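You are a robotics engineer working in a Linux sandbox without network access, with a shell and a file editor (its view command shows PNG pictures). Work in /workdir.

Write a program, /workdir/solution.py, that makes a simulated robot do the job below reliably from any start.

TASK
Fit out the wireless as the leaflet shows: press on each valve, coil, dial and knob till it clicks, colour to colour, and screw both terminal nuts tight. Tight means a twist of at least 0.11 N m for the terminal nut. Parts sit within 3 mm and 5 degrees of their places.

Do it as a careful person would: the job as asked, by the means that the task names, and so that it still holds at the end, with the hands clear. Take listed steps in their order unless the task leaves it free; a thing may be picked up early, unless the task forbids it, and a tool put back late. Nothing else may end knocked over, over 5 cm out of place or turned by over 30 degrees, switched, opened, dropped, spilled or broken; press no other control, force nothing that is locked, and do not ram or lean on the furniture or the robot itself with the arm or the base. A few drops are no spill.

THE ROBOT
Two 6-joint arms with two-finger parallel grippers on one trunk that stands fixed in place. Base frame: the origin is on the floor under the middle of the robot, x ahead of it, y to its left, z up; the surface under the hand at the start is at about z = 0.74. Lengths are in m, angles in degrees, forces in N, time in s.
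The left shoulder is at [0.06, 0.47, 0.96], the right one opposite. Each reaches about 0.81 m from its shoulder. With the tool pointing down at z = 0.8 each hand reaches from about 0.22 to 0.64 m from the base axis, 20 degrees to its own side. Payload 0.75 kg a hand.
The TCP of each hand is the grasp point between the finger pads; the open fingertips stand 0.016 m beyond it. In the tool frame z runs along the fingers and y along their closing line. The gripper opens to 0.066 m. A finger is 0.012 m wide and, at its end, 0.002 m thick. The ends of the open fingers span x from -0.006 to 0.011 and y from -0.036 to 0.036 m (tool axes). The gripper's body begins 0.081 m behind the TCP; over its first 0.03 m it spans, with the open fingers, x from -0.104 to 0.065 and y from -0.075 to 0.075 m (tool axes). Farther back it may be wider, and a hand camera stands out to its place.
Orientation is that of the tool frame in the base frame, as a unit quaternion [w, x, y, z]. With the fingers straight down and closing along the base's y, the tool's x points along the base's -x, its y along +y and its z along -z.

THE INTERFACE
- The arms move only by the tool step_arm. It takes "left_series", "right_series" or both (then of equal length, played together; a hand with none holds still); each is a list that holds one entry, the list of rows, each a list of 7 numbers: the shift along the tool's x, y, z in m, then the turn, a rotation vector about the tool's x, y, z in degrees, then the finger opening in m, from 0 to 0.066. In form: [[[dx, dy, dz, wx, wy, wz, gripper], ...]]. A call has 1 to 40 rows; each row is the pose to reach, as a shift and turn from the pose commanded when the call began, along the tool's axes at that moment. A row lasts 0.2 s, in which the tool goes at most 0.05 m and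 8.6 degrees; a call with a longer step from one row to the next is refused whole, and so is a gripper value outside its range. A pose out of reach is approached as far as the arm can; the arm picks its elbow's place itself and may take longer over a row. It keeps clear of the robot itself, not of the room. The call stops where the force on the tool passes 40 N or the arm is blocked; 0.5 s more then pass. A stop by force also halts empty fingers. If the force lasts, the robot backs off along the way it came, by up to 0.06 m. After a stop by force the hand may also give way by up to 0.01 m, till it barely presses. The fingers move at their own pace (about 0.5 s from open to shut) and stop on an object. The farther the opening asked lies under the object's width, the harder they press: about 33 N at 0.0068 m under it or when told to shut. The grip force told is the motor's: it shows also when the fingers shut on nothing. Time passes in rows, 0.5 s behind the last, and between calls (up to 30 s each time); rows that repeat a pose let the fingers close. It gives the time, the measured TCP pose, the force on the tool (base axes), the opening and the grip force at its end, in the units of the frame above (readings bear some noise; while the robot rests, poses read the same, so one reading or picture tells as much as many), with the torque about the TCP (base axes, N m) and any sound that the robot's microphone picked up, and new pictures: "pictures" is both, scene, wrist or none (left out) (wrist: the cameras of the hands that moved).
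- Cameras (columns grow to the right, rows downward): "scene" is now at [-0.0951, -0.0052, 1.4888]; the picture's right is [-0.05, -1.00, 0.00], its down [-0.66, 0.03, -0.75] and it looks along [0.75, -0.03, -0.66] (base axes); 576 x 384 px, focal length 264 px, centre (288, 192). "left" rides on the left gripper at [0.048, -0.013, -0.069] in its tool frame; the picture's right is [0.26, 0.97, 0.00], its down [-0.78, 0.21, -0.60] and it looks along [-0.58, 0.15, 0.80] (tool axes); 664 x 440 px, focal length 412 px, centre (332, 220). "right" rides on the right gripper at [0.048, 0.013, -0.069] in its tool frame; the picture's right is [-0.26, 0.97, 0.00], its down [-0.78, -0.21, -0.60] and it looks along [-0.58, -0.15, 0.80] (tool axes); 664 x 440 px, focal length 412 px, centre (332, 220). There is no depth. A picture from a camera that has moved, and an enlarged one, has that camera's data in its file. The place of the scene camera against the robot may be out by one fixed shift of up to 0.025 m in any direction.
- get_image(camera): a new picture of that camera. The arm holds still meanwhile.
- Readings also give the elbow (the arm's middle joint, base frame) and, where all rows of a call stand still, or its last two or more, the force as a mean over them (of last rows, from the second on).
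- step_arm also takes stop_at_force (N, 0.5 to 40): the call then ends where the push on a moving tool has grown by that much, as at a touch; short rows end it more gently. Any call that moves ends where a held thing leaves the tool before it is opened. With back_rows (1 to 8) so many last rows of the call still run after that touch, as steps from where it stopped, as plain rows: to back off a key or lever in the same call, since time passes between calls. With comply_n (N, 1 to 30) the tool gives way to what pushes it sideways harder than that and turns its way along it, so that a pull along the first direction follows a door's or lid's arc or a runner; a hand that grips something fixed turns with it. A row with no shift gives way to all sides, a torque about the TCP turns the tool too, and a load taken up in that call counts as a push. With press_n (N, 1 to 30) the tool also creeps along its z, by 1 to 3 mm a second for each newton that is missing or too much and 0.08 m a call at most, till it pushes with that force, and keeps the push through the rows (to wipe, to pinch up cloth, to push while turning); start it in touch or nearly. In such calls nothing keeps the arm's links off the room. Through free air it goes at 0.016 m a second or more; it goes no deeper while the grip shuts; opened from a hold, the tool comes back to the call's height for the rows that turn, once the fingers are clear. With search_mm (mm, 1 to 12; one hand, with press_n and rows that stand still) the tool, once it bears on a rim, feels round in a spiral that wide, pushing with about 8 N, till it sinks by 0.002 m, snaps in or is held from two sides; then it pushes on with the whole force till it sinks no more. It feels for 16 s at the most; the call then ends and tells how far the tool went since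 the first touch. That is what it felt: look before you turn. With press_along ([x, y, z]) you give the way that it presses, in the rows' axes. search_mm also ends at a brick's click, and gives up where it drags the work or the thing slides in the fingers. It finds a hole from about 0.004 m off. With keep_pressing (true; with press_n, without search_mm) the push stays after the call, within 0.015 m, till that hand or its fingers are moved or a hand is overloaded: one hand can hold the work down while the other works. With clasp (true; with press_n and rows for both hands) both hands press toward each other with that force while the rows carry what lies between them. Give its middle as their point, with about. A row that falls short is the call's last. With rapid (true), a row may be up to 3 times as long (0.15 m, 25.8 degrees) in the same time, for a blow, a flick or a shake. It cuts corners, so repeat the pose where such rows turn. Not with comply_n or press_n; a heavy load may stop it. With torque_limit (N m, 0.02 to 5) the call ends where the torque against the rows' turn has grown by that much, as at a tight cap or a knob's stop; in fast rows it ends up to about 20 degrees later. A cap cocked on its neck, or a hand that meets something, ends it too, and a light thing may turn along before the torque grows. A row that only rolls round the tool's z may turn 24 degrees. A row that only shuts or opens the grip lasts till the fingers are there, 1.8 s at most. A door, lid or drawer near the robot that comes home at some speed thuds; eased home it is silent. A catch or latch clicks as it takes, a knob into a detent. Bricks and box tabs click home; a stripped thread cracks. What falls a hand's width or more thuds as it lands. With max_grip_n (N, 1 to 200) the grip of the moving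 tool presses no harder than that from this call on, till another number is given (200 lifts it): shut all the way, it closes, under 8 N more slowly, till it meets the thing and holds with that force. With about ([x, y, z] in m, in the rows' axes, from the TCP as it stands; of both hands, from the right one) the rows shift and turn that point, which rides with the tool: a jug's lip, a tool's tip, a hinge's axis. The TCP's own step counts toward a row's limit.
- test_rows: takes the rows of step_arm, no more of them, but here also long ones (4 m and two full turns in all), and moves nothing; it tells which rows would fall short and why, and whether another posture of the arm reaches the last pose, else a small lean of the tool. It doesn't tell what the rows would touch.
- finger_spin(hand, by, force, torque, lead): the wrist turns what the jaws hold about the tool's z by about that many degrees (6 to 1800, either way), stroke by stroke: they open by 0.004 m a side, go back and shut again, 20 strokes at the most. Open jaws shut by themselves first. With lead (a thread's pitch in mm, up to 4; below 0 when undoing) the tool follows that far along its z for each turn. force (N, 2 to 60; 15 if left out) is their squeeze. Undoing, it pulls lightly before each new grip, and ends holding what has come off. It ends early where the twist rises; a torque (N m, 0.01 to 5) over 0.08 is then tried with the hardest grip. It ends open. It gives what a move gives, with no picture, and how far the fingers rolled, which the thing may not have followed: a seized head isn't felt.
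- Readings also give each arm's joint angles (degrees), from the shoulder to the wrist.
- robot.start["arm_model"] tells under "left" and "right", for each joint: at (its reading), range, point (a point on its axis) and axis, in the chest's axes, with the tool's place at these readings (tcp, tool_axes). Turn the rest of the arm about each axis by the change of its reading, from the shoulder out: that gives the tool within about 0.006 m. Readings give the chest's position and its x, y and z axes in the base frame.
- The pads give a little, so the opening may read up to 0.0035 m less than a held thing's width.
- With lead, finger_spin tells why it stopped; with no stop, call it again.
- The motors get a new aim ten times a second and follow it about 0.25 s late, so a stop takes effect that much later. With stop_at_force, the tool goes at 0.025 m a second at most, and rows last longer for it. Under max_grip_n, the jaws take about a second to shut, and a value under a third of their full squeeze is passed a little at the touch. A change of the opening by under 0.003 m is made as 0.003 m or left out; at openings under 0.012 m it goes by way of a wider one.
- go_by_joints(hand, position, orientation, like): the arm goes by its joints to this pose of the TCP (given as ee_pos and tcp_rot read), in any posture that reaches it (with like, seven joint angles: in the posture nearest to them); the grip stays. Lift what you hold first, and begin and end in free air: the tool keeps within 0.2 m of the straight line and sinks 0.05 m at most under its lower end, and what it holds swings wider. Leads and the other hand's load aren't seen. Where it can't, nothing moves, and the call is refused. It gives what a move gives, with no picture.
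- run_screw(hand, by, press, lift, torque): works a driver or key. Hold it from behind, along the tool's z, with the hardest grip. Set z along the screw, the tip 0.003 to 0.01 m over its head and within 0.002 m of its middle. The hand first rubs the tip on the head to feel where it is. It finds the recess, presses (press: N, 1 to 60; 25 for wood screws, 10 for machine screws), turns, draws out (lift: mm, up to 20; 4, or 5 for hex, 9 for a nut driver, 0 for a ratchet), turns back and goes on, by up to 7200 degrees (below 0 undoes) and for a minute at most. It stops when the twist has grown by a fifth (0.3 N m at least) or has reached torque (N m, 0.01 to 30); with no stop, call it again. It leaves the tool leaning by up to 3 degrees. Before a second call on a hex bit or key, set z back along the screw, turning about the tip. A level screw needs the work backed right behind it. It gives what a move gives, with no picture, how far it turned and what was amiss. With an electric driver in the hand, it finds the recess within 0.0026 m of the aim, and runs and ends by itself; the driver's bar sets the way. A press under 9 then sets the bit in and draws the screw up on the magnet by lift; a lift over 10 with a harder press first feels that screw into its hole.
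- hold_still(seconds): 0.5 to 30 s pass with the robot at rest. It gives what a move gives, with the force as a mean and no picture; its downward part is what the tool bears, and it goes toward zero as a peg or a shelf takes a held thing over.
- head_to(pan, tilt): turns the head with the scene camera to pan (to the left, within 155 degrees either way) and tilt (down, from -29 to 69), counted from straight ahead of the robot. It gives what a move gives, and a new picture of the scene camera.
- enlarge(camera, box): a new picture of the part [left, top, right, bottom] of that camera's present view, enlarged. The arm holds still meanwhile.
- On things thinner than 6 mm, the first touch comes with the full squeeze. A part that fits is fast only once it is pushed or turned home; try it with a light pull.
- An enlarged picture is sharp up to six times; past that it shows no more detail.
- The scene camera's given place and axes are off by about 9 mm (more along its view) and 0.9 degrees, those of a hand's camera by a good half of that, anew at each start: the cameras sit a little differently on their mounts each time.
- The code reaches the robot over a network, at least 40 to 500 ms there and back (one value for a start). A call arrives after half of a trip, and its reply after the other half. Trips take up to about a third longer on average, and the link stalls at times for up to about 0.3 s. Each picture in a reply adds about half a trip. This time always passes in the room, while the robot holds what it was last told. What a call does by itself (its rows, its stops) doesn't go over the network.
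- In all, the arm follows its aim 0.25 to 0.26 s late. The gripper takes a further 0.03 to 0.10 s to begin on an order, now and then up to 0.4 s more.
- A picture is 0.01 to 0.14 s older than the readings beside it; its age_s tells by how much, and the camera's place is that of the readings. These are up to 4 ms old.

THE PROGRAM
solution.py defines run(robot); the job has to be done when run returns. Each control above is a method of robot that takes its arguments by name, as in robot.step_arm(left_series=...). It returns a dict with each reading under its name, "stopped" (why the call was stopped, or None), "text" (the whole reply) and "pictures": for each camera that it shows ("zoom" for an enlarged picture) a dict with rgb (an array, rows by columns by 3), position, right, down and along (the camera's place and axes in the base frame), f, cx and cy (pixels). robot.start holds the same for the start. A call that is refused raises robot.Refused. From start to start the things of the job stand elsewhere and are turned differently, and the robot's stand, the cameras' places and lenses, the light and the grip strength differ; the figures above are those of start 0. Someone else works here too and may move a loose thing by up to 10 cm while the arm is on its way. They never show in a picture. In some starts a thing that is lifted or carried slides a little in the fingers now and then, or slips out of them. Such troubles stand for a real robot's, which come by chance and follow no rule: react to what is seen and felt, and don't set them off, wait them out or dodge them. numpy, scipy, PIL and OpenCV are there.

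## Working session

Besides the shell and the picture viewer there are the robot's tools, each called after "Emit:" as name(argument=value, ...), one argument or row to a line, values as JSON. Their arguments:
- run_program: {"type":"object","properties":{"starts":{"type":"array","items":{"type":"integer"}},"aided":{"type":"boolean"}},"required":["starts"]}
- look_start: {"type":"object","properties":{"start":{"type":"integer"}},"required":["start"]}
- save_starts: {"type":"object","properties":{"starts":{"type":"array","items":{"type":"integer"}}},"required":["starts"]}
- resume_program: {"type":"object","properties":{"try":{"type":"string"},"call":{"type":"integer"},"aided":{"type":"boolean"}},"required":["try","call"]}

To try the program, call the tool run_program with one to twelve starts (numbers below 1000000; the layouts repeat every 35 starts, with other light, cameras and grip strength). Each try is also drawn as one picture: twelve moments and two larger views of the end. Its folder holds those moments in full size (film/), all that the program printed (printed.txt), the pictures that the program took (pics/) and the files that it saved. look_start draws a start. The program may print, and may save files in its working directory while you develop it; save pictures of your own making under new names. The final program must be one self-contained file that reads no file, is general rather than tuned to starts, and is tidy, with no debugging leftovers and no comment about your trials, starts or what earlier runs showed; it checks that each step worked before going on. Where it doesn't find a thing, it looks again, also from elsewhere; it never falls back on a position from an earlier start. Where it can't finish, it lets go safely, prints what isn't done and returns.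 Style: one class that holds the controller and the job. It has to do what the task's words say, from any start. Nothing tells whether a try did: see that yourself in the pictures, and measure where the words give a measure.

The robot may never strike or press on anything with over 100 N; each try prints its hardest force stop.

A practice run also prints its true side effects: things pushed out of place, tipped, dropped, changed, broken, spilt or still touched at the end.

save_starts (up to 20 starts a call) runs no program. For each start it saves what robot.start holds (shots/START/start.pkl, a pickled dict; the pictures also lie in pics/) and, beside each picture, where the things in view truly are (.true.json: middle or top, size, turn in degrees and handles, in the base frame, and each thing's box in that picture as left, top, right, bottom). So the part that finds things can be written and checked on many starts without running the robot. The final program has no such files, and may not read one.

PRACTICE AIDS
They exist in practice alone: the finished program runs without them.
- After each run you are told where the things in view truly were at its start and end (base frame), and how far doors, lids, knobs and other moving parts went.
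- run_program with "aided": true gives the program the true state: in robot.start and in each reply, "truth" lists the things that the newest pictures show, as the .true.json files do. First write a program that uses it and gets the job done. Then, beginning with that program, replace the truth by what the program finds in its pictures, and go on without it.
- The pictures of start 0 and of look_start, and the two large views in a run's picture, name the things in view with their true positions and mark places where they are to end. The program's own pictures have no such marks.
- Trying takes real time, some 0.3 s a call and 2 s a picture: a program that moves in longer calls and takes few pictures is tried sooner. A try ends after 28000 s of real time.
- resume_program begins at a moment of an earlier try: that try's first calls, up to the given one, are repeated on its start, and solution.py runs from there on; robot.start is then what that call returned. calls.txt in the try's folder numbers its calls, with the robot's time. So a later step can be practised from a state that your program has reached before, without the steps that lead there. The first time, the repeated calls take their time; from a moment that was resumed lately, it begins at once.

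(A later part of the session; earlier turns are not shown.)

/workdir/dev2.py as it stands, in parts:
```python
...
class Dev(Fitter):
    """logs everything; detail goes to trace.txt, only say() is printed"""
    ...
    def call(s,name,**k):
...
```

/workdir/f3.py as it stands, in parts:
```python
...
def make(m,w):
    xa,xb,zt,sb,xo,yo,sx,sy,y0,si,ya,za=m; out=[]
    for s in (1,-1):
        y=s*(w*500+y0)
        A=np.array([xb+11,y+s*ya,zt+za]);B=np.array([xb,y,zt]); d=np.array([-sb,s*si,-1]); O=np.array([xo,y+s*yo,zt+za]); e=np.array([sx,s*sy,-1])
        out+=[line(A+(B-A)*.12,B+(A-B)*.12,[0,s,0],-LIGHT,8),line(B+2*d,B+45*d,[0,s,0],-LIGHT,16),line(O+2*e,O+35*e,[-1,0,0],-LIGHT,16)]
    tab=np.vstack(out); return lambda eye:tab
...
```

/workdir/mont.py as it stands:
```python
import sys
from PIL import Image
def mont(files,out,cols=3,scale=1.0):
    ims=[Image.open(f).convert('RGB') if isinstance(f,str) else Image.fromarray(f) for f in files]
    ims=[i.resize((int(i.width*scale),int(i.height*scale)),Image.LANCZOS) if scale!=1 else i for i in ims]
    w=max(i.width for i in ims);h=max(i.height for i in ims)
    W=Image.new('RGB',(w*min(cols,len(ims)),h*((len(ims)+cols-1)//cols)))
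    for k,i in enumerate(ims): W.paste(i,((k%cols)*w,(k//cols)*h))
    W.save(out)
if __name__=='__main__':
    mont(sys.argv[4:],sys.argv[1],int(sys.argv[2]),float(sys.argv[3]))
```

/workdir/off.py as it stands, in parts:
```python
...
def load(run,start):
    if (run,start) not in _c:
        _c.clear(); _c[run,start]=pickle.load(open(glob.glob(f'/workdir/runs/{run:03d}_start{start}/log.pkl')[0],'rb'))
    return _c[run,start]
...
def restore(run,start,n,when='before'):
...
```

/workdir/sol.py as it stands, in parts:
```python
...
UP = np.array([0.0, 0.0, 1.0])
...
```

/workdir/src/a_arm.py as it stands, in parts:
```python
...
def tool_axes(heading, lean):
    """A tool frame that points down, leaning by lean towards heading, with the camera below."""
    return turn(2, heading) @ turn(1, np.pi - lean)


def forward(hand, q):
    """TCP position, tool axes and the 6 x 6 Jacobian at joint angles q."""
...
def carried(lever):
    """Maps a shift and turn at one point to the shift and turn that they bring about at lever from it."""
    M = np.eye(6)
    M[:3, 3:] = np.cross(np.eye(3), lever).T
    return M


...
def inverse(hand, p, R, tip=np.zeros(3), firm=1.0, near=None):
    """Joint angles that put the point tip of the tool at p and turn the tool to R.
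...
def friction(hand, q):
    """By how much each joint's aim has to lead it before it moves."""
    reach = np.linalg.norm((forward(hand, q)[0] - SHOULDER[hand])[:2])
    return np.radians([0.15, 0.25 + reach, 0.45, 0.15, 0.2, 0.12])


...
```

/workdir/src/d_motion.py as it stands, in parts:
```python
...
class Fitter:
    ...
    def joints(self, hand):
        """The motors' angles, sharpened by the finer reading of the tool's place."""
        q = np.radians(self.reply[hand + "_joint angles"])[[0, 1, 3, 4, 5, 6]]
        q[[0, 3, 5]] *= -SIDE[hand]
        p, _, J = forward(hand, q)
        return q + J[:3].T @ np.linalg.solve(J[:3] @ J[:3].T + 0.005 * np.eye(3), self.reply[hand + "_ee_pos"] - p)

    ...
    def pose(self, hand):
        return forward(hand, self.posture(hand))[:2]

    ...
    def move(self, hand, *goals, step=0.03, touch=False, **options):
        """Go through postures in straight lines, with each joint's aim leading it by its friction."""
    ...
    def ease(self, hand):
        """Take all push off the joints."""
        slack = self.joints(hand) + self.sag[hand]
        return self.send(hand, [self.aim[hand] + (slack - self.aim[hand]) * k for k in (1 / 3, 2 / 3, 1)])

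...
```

View /workdir/v/a.png

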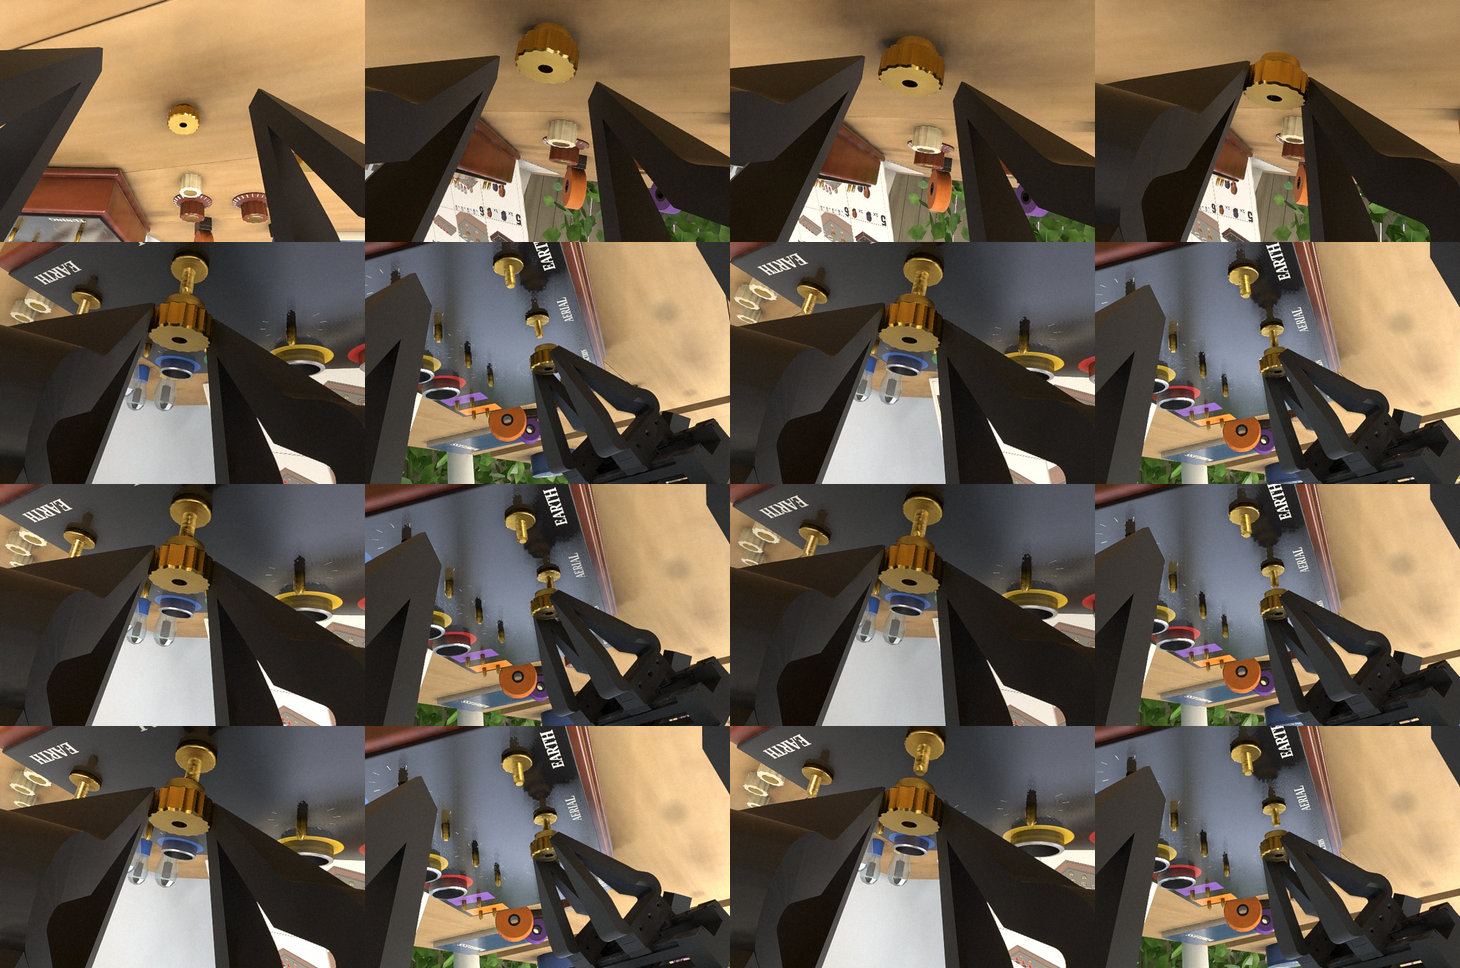

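```bash
cd /workdir && cat > t8.py <<'E'
from off import *
import sys
np.set_printoptions(precision=2,suppress=True,linewidth=220,formatter={'float':lambda x:'%5.2f'%x})
def moves(run,st):
    L=load(run,st); f=restore(run,st,1); last={}
    for i,e in enumerate(L[:-1]):
        if e['name']!='step_arm': continue
        h='left' if 'left_series' in e['args'] else 'right'
        prev=[x for x in L[:i] if 'left_ee_pos' in x]
        if not prev: continue
        f.reply=prev[-1]; q0=f.joints(h); f.reply=e; q1=f.joints(h)
        yield e,h,q0,q1,e['before']['aim'][h],L[i+1]['before']['aim'][h],e['before']['sag'][h]
if __name__=='__main__':
  run,st,a,b=map(int,sys.argv[1:5])
  for e,h,q0,q1,a0,a1,sag in moves(run,st):
    if a<=e['n']<=b: print(e['n'],h[0],'dA',np.degrees(a1-a0)[:5],'dq',np.degrees(q1-q0)[:5],'lead',np.degrees(a1-q1)[:5],'sag',np.degrees(sag)[:5])
  print(np.degrees(q1),np.degrees(friction(h,q1)))
E
python3 t8.py 20 2 41 76
```

```text
41 l dA [-22.66 30.13 -79.27  1.94 50.52] dq [-22.44 29.01 -78.71  0.90 50.96] lead [ 0.09  0.21 -0.01 -0.17 -0.69] sag [ 0.25 -0.27  0.17 -1.06 -0.44]
42 r dA [12.90 19.01  6.31 38.26 -29.37] dq [13.02 18.29  6.72 37.66 -28.87] lead [ 0.08  0.48 -0.49 -0.03 -0.50] sag [-0.06  0.01  0.09 -0.52 -0.03]
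45 l dA [ 0.25 -1.95  2.94 -0.69 -4.53] dq [ 0.24 -0.03  2.34 -1.01 -4.46] lead [ 0.11 -1.77  0.63  0.05 -0.63] sag [ 0.24 -0.27  0.17 -0.32 -0.49]
46 l dA [-0.05 -0.24  0.14 -0.63 -0.49] dq [ 0.00 -0.06  0.20 -0.30 -0.81] lead [ 0.05 -1.96  0.57 -0.29 -0.31] sag [ 0.24 -0.86  0.18 -0.10 -0.49]
49 l dA [-0.05  2.19 -1.58  0.30  0.83] dq [-0.01  0.31 -1.31 -0.20  1.39] lead [ 0.01 -0.07  0.30  0.21 -0.86] sag [ 0.20 -1.04  0.18 -0.14 -0.49]
50 l dA [-0.01  0.10  0.91  0.12 -0.63] dq [ 0.02  0.07  0.28  0.00 -0.54] lead [-0.02 -0.04  0.94  0.32 -0.96] sag [ 0.16 -0.99  0.18  0.06 -0.66]
51 l dA [-0.03  0.08  0.32  0.11 -0.16] dq [-0.04  0.18  0.16  0.59 -0.22] lead [-0.01 -0.14  1.10 -0.16 -0.89] sag [ 0.13 -0.95  0.49  0.17 -0.76]
52 l dA [-0.08  0.83  0.39  0.08 -1.06] dq [ 0.03  0.15  0.45 -0.19 -1.58] lead [-0.12  0.55  1.04  0.12 -0.38] sag [ 0.13 -0.95  0.65 -0.01 -0.76]
55 l dA [ 0.02 -3.75  0.74 -0.39  0.85] dq [ 0.03 -1.26  1.18 -0.30  1.00] lead [-0.13 -1.94  0.60  0.03 -0.53] sag [ 0.13 -0.95  0.65 -0.01 -0.76]
56 l dA [-0.07  2.11 -0.78 -0.25 -0.85] dq [-0.03  0.16 -0.11 -0.10 -0.72] lead [-0.18  0.01 -0.07 -0.12 -0.66] sag [ 0.02 -1.03  0.65 -0.01 -0.73]
59 l dA [-0.02  0.18  0.74 -0.15 -0.59] dq [-0.02  0.12 -0.09  0.01 -0.50] lead [-0.17  0.06  0.76 -0.28 -0.75] sag [-0.03 -0.90  0.38 -0.01 -0.73]
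60 l dA [ 0.01  0.10  0.26 -0.12  0.34] dq [-0.01  0.15  0.50 -0.10 -0.09] lead [-0.15  0.01  0.52 -0.30 -0.32] sag [-0.03 -0.85  0.38 -0.13 -0.73]
61 l dA [ 0.11 -0.10 -0.89 -0.10  0.15] dq [-0.02 -0.03 -0.35 -0.50  0.44] lead [-0.02 -0.06 -0.02  0.10 -0.61] sag [-0.03 -0.85  0.38 -0.15 -0.52]
62 l dA [ 0.25  1.00  1.11 -0.14 -1.45] dq [ 0.09  0.36  0.16 -0.40 -1.51] lead [ 0.15  0.58  0.93  0.37 -0.56] sag [-0.03 -0.85  0.38 -0.05 -0.52]
65 l dA [ 0.05 -3.01 -1.99 -0.06  3.12] dq [ 0.02 -0.43 -0.89  0.30  2.58] lead [ 0.18 -2.00 -0.17  0.01 -0.02] sag [-0.03 -0.85  0.38 -0.05 -0.52]
66 l dA [ 0.02  1.95  0.18  0.25 -0.59] dq [ 0.02 -0.01 -0.25  0.00  0.07] lead [ 0.18 -0.04  0.26  0.26 -0.68] sag [ 0.03 -1.09  0.28 -0.05 -0.22]
69 l dA [-0.05  0.25  0.83  0.16 -0.31] dq [ 0.01  0.22  0.22  0.49 -0.49] lead [ 0.12 -0.01  0.87 -0.07 -0.50] sag [ 0.03 -0.96  0.28  0.11 -0.48]
70 l dA [-0.32  0.07  0.16  0.31  0.33] dq [-0.01  0.09  0.33  0.20  0.05] lead [-0.19 -0.03  0.70  0.05 -0.22] sag [ 0.03 -0.93  0.42  0.08 -0.48]
71 l dA [-0.11  0.05 -0.89  0.21 -0.02] dq [-0.10  0.18 -0.55  0.22  0.63] lead [-0.20 -0.17  0.37  0.05 -0.88] sag [-0.04 -0.93  0.42  0.08 -0.42]
72 l dA [-0.04  0.84  1.12  0.10 -1.70] dq [-0.04  0.68  0.41 -0.01 -1.39] lead [-0.20 -0.01  1.07  0.15 -1.19] sag [-0.05 -0.93  0.42  0.08 -0.68]
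75 l dA [ 0.15 -0.91 -0.65 -0.06  0.51] dq [-0.02 -0.01 -0.07  0.20  0.20] lead [-0.03 -0.92  0.49 -0.11 -0.88] sag [-0.05 -0.93  0.42  0.08 -0.68]
76 l dA [ 0.00  0.00  0.00  0.00  0.00] dq [-0.01  0.01 -0.07 -0.00 -0.35] lead [-0.02 -0.93  0.55 -0.11 -0.53] sag [-0.05 -0.93  0.42  0.08 -0.68]
[45.92 48.66 61.28 -1.69 71.20 -134.60] [ 0.15  0.79  0.45  0.15  0.20  0.12]
```

```bash
cd /workdir && cat > solution.py <<'E'
import sys; sys.path.insert(0,'/workdir')
from dev2 import *
np.set_printoptions(precision=2,suppress=True,linewidth=200)
def run(robot):
    x=Dev(robot); h='left'
    x.move(h,inverse(h,np.array([0.45,0.0,0.87]),tool_axes(-0.88,0.63)))
    x.move(h,inverse(h,np.array([0.45,0.0,0.86]),tool_axes(-0.88,0.63))); x.ease(h)
    def series(tag,make,n=14,**o):
        Q=[];P=[]
        for k in range(n):
            x.call('step_arm',left_series=[[list(r)+[0.066] for r in make(k)]],**o); Q.append(np.degrees(x.joints(h))); P.append(np.array(x.reply['left_ee_pos'])*1000)
        Q=np.array(Q);P=np.array(P); print(tag,'\n  sd q',Q.std(0),'sd dq/1.41',np.diff(Q,axis=0).std(0)/1.41,'sd p',P.std(0))
    z=[0]*6; s=lambda v,k=2:[v*(i==k) for i in range(6)]
    series('zero',lambda k:[z],5)
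    series('tiny',lambda k:[s(1e-6*(-1)**k)])
    series('0.1mm',lambda k:[s(1e-4*(-1)**k)])
    series('0.1mm x6',lambda k:[s(1e-4*(-1)**k)]*6)
    series('0.1 and back',lambda k:[s(1e-4),z,z])
    series('2mm and back',lambda k:[s(2e-3),z,z])
    series('2mm and back+',lambda k:[s(2e-3),s(1e-4*(-1)**k)])
    series('8mm and back',lambda k:[s(4e-3),s(8e-3),s(4e-3),z,z])
    series('8mm and back, norest',lambda k:[s(4e-3),s(8e-3),s(4e-3),z])
    series('0.1mm stop',lambda k:[s(1e-4*(-1)**k)],stop_at_force=39)
    p,R=x.pose(h)
    for k in range(3):
        x.move(h,inverse(h,np.array([0.45,0.0,0.88]),tool_axes(-0.88,0.63))); x.move(h,inverse(h,np.array([0.45,0.0,0.87]),tool_axes(-0.88,0.63))); p0=x.pose(h)[0]
        r=x.call('step_arm',left_series=[[z+[0.066]]*2],press_n=3,press_along=(R.T@-UP).tolist()); print('press',(x.pose(h)[0]-p0)*1000,r['t'],r['stopped'],r['text'][-300:] if k==0 else '')
        x.aim[h]=x.joints(h)
        if x.pose(h)[0][2]<0.83: break
E
echo
```

```text
(no output)
```

Emit:
resume_program(
  try="020_start2",
  call=29,
)

```text
start 2: the program ran to its end; ended at 229 s after 143 calls; force stops 0; side effects: none; picture: runs/021_start2/film.png
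truly, at the start (base frame, m): valve wireless middle [0.513, -0.037, 0.776], turned -104.0 degrees; red valve middle [0.544, -0.372, 0.784], turned -76.0 degrees; yellow valve middle [0.632, -0.304, 0.784], turned -58.0 degrees; green valve middle [0.539, -0.287, 0.784], turned -93.0 degrees; blue valve middle [0.629, -0.383, 0.784], turned -95.0 degrees; orange coil middle [0.641, 0.216, 0.777], turned -119.0 degrees; purple coil middle [0.666, 0.337, 0.77], turned -127.0 degrees; large brown dial middle [0.563, 0.219, 0.752], turned -89.0 degrees; large brown dial middle [0.577, 0.302, 0.752], turned -63.0 degrees; small cream knob middle [0.417, -0.287, 0.749], turned -81.0 degrees; small cream knob middle [0.413, -0.339, 0.749], turned -68.0 degrees; small cream knob middle [0.428, -0.403, 0.749], turned -127.0 degrees; small cream knob middle [0.498, 0.236, 0.749], turned -128.0 degrees; terminal nut middle [0.385, 0.262, 0.748], turned -115.0 degrees; terminal nut middle [0.468, 0.363, 0.748], turned -122.0 degrees
truly, at the end (base frame, m): valve wireless middle [0.513, -0.037, 0.776], turned -104.0 degrees; red valve middle [0.544, -0.372, 0.784], turned -76.0 degrees; yellow valve middle [0.632, -0.304, 0.784], turned -58.0 degrees; green valve middle [0.539, -0.287, 0.784], turned -93.0 degrees; blue valve middle [0.629, -0.383, 0.784], turned -95.0 degrees; orange coil middle [0.641, 0.216, 0.777], turned -119.0 degrees; purple coil middle [0.666, 0.337, 0.77], turned -127.0 degrees; large brown dial middle [0.563, 0.219, 0.752], turned -89.0 degrees; large brown dial middle [0.577, 0.302, 0.752], turned -63.0 degrees; small cream knob middle [0.417, -0.287, 0.749], turned -81.0 degrees; small cream knob middle [0.413, -0.339, 0.749], turned -68.0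 degrees; small cream knob middle [0.428, -0.403, 0.749], turned -127.0 degrees; small cream knob middle [0.498, 0.236, 0.749], turned -128.0 degrees; terminal nut middle [0.385, 0.262, 0.748], turned -115.0 degrees; terminal nut middle [0.468, 0.363, 0.748], turned -122.0 degrees; leaflet middle [0.818, -0.105, 0.873], turned -82.0 degrees
zero 
  sd q [0.01 0.01 0.   0.   0.   0.  ] sd dq/1.41 [0. 0. 0. 0. 0. 0.] sd p [0.04 0.04 0.12]
tiny 
  sd q [0.01 0.05 0.02 0.04 0.01 0.  ] sd dq/1.41 [0.   0.01 0.   0.02 0.01 0.  ] sd p [0.09 0.05 0.36]
0.1mm 
  sd q [0.01 0.01 0.02 0.   0.04 0.  ] sd dq/1.41 [0.   0.   0.01 0.   0.01 0.  ] sd p [0.05 0.06 0.15]
0.1mm x6 
  sd q [0.01 0.02 0.01 0.   0.   0.  ] sd dq/1.41 [0.   0.01 0.   0.   0.   0.  ] sd p [0.06 0.08 0.22]
0.1 and back 
  sd q [0.   0.01 0.   0.   0.   0.  ] sd dq/1.41 [0. 0. 0. 0. 0. 0.] sd p [0.   0.03 0.07]
2mm and back 
  sd q [0.   0.02 0.03 0.   0.01 0.  ] sd dq/1.41 [0.   0.01 0.01 0.   0.01 0.  ] sd p [0.07 0.08 0.03]
2mm and back+ 
  sd q [0.   0.01 0.01 0.   0.01 0.  ] sd dq/1.41 [0. 0. 0. 0. 0. 0.] sd p [0.04 0.05 0.05]
8mm and back 
  sd q [0.01 0.05 0.15 0.   0.01 0.  ] sd dq/1.41 [0.01 0.03 0.14 0.   0.01 0.  ] sd p [0.49 0.61 0.91]
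8mm and back, norest 
  sd q [0.01 0.04 0.08 0.   0.02 0.  ] sd dq/1.41 [0.01 0.03 0.07 0.   0.02 0.  ] sd p [0.23 0.37 0.58]
0.1mm stop 
  sd q [0.01 0.07 0.09 0.   0.02 0.  ] sd dq/1.41 [0.   0.01 0.01 0.   0.02 0.  ] sd p [0.3  0.26 0.19]
press [ 0.28 -0.87 -3.89] 223.2 None .0
right_joint angles: [10.7, -17.0, 0.0, 120.1, -3.1, 68.8, 9.8]
right_elbow: [0.0299, -0.4761, 1.264]
left joints allow a turn about the tool's z of: [170.0, -170.0]
chest position: [0.0001, -0.0001, 0.96]
chest axes: [[1.0, 0.0, 0.0], [0.0, 1.0, 0.0], [0.0, 0.0, 1.0]]
head pan, tilt: [-0.1, 48.0]
press [ 0.77 -1.09 -3.09] 226.2 None 
press [ 0.11  0.77 -5.11] 229.1 None
```

```bash
cd /workdir && cat > t9.py <<'E'
from t8 import *
R=[]
for e,h,q0,q1,a0,a1,sag in moves(20,2):
    if 45<=e['n']<=76:
        p,Rm,J=forward(h,q1); F=np.array(e[h+'_ft_force']); T=np.array(e[h+'_wrist_torque'])
        tau=-(carried(-HAND*Rm[:,2])@J).T@np.r_[F,T]
        R.append(np.r_[np.degrees(a1-q1),tau]); 
        if 58<e['n']<73: print(e['n'],'dq',np.degrees(q1-q0)[:5],'lead',R[-1][:5],'tau',tau[:5])
R=np.array(R)
for j in range(5):
    k=np.polyfit(R[:,j],R[:,6+j],1); print(j,k,'res deg',(R[:,6+j]-np.polyval(k,R[:,j])).std()/k[0],'lead sd',R[:,j].std())
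E
python3 t9.py
```

```text
59 dq [-0.02  0.12 -0.09  0.01 -0.50] lead [-0.17  0.06  0.76 -0.28 -0.75] tau [-0.14  1.31  0.67  0.01 -0.28]
60 dq [-0.01  0.15  0.50 -0.10 -0.09] lead [-0.15  0.01  0.52 -0.30 -0.32] tau [ 0.19  0.83  0.80 -0.18 -0.23]
61 dq [-0.02 -0.03 -0.35 -0.50  0.44] lead [-0.02 -0.06 -0.02  0.10 -0.61] tau [ 0.16  2.06 -1.05 -0.11  0.25]
62 dq [ 0.09  0.36  0.16 -0.40 -1.51] lead [ 0.15  0.58  0.93  0.37 -0.56] tau [ 0.66  4.33  1.94 -0.15 -0.26]
65 dq [ 0.02 -0.43 -0.89  0.30  2.58] lead [ 0.18 -2.00 -0.17  0.01 -0.02] tau [ 0.25 -3.56 -1.45 -0.05  0.22]
66 dq [ 0.02 -0.01 -0.25  0.00  0.07] lead [ 0.18 -0.04  0.26  0.26 -0.68] tau [ 0.04  1.50 -0.47  0.10 -0.28]
69 dq [ 0.01  0.22  0.22  0.49 -0.49] lead [ 0.12 -0.01  0.87 -0.07 -0.50] tau [-0.50  1.77  1.12  0.14 -0.20]
70 dq [-0.01  0.09  0.33  0.20  0.05] lead [-0.19 -0.03  0.70  0.05 -0.22] tau [-0.35  1.63  0.49  0.12  0.20]
71 dq [-0.10  0.18 -0.55  0.22  0.63] lead [-0.20 -0.17  0.37  0.05 -0.88] tau [-0.10  1.42 -0.86  0.13 -0.21]
72 dq [-0.04  0.68  0.41 -0.01 -1.39] lead [-0.20 -0.01  1.07  0.15 -1.19] tau [-0.14  3.04  1.31 -0.10 -0.25]
0 [ 0.57  0.02] res deg 0.5457910495313469 lead sd 0.1286787620397476
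1 [ 3.19  1.93] res deg 0.173775301195941 lead sd 0.8125463825743355
2 [ 2.49 -1.30] res deg 0.2356448556648118 lead sd 0.3663712774416589
3 [ 0.05  0.00] res deg 1.9969558138302355 lead sd 0.19008002854913453
4 [ 0.08 -0.03] res deg 2.8759146063321137 lead sd 0.2765889255689459
```

```bash
cd /workdir && cat > solution.py <<'E'
import sys; sys.path.insert(0,'/workdir')
from dev2 import *
np.set_printoptions(precision=2,suppress=True,linewidth=200)
def run(robot):
    x=Dev(robot); h='left'
    x.move(h,inverse(h,np.array([0.45,0.0,0.89]),tool_axes(-0.88,0.63)))
    x.move(h,inverse(h,np.array([0.45,0.0,0.88]),tool_axes(-0.88,0.63))); x.ease(h)
    def series(tag,make,j,n=14,**o):
        Q=[np.degrees(x.joints(h))]
        for k in range(n):
            x.call('step_arm',left_series=[[list(r)+[0.066] for r in make(k)]],**o); Q.append(np.degrees(x.joints(h)))
        Q=np.array(Q); print(tag,np.diff(Q[:,j]),'total',Q[-1]-Q[0])
    z=[0]*6; s=lambda v,k=2:[v*(i==k) for i in range(6)]
    series('roll .2',lambda k:[s(0.2,5)],5)
    series('roll 1.3',lambda k:[s(1.3,5)],5)
    series('roll -5.3',lambda k:[s(-5.3,5)],5,6)
    series('pitch .2',lambda k:[s(0.2,4)],4)
    series('pitch -.7',lambda k:[s(-0.7,4)],4)
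    series('shift x 1',lambda k:[s(0.001,0)],4)
    series('shift y 2',lambda k:[s(0.002,1)],0)
    series('shift y -2',lambda k:[s(-0.002,1)],3)
    series('shift y 20',lambda k:[s(0.02*(-1)**k,1)],3)
    series('pitch 5',lambda k:[s(5*(-1)**k,4)],4)
E
echo
```

```text
(no output)
```

Emit:
resume_program(
  try="020_start2",
  call=29,
)

```text
start 2: the program ran to its end; ended at 175 s after 135 calls; force stops 0; side effects: none; picture: runs/022_start2/film.png
truly, at the start (base frame, m): valve wireless middle [0.513, -0.037, 0.776], turned -104.0 degrees; red valve middle [0.544, -0.372, 0.784], turned -76.0 degrees; yellow valve middle [0.632, -0.304, 0.784], turned -58.0 degrees; green valve middle [0.539, -0.287, 0.784], turned -93.0 degrees; blue valve middle [0.629, -0.383, 0.784], turned -95.0 degrees; orange coil middle [0.641, 0.216, 0.777], turned -119.0 degrees; purple coil middle [0.666, 0.337, 0.77], turned -127.0 degrees; large brown dial middle [0.563, 0.219, 0.752], turned -89.0 degrees; large brown dial middle [0.577, 0.302, 0.752], turned -63.0 degrees; small cream knob middle [0.417, -0.287, 0.749], turned -81.0 degrees; small cream knob middle [0.413, -0.339, 0.749], turned -68.0 degrees; small cream knob middle [0.428, -0.403, 0.749], turned -127.0 degrees; small cream knob middle [0.498, 0.236, 0.749], turned -128.0 degrees; terminal nut middle [0.385, 0.262, 0.748], turned -115.0 degrees; terminal nut middle [0.468, 0.363, 0.748], turned -122.0 degrees
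truly, at the end (base frame, m): valve wireless middle [0.513, -0.037, 0.776], turned -104.0 degrees; red valve middle [0.544, -0.372, 0.784], turned -76.0 degrees; yellow valve middle [0.632, -0.304, 0.784], turned -58.0 degrees; green valve middle [0.539, -0.287, 0.784], turned -93.0 degrees; blue valve middle [0.629, -0.383, 0.784], turned -95.0 degrees; orange coil middle [0.641, 0.216, 0.777], turned -119.0 degrees; purple coil middle [0.666, 0.337, 0.77], turned -127.0 degrees; large brown dial middle [0.577, 0.302, 0.752], turned -63.0 degrees; small cream knob middle [0.417, -0.287, 0.749], turned -81.0 degrees; small cream knob middle [0.413, -0.339, 0.749], turned -68.0 degrees; small cream knob middle [0.428, -0.403, 0.749], turned -127.0 degrees; small cream knob middle [0.498, 0.236, 0.749], turned -128.0 degrees; terminal nut middle [0.385, 0.262, 0.748], turned -115.0 degrees; terminal nut middle [0.468, 0.363, 0.748], turned -122.0 degrees; leaflet middle [0.818, -0.105, 0.873], turned -82.0 degrees
roll .2 [0.  0.3 0.  0.  0.3 0.  0.6 0.9 0.  0.  0.  0.4 0.  0. ] total [-0.01  0.1  -0.02 -0.09  0.28  2.5 ]
roll 1.3 [1.3 1.1 1.2 2.  1.1 1.  1.3 1.2 0.9 2.  1.1 0.8 1.6 2.1] total [-0.02  0.07  0.01  0.1  -0.09 18.7 ]
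roll -5.3 [-5.4 -5.1 -5.1 -5.1 -6.  -5.4] total [  0.01   0.01   0.01   0.2   -0.29 -32.1 ]
pitch .2 [ 0.19  0.07  1.05 -0.   -0.01  0.52 -0.02  1.2   0.04  0.05  0.72  0.11 -0.01  0.9 ] total [ 0.03  0.52 -2.49 -0.49  4.8   0.3 ]
pitch -.7 [-0.69 -1.6  -0.3  -1.83 -0.87 -1.72 -0.8  -1.1  -1.42 -0.83 -1.38 -1.3  -0.58 -1.41] total [ -0.36  -1.01   8.69   5.59 -15.8   -5.8 ]
shift x 1 [-0.12 -0.37 -0.12 -0.16 -0.21 -0.22 -0.2  -0.18 -0.19 -0.23 -0.18 -0.12 -0.21 -0.16] total [-0.24 -0.75  3.32  1.7  -2.69 -1.6 ]
shift y 2 [-0.01 -0.    0.26  0.3   0.16  0.27  0.24  0.26  0.26  0.2   0.29  0.26  0.18  0.23] total [ 2.9  -0.42  1.31 -8.9  -1.09 11.1 ]
shift y -2 [0.3  0.8  0.8  0.4  0.8  0.8  0.5  0.7  0.7  0.7  0.69 0.41 0.79 0.5 ] total [ -2.89  -0.28  -0.38   8.9    0.66 -11.1 ]
shift y 20 [-6.    6.   -5.79  5.79 -5.89  5.79 -5.9   6.01 -6.    5.8  -5.6   5.8  -5.81  5.5 ] total [-0.22 -0.18 -0.01 -0.3   0.09  0.3 ]
pitch 5 [ 7.94 -7.34  6.73 -7.2   7.38 -6.87  7.48 -7.5   7.11 -7.48  7.18 -6.92  7.18 -7.04] total [ 0.16  0.2  -1.02  0.5   0.64 -1.  ]
```

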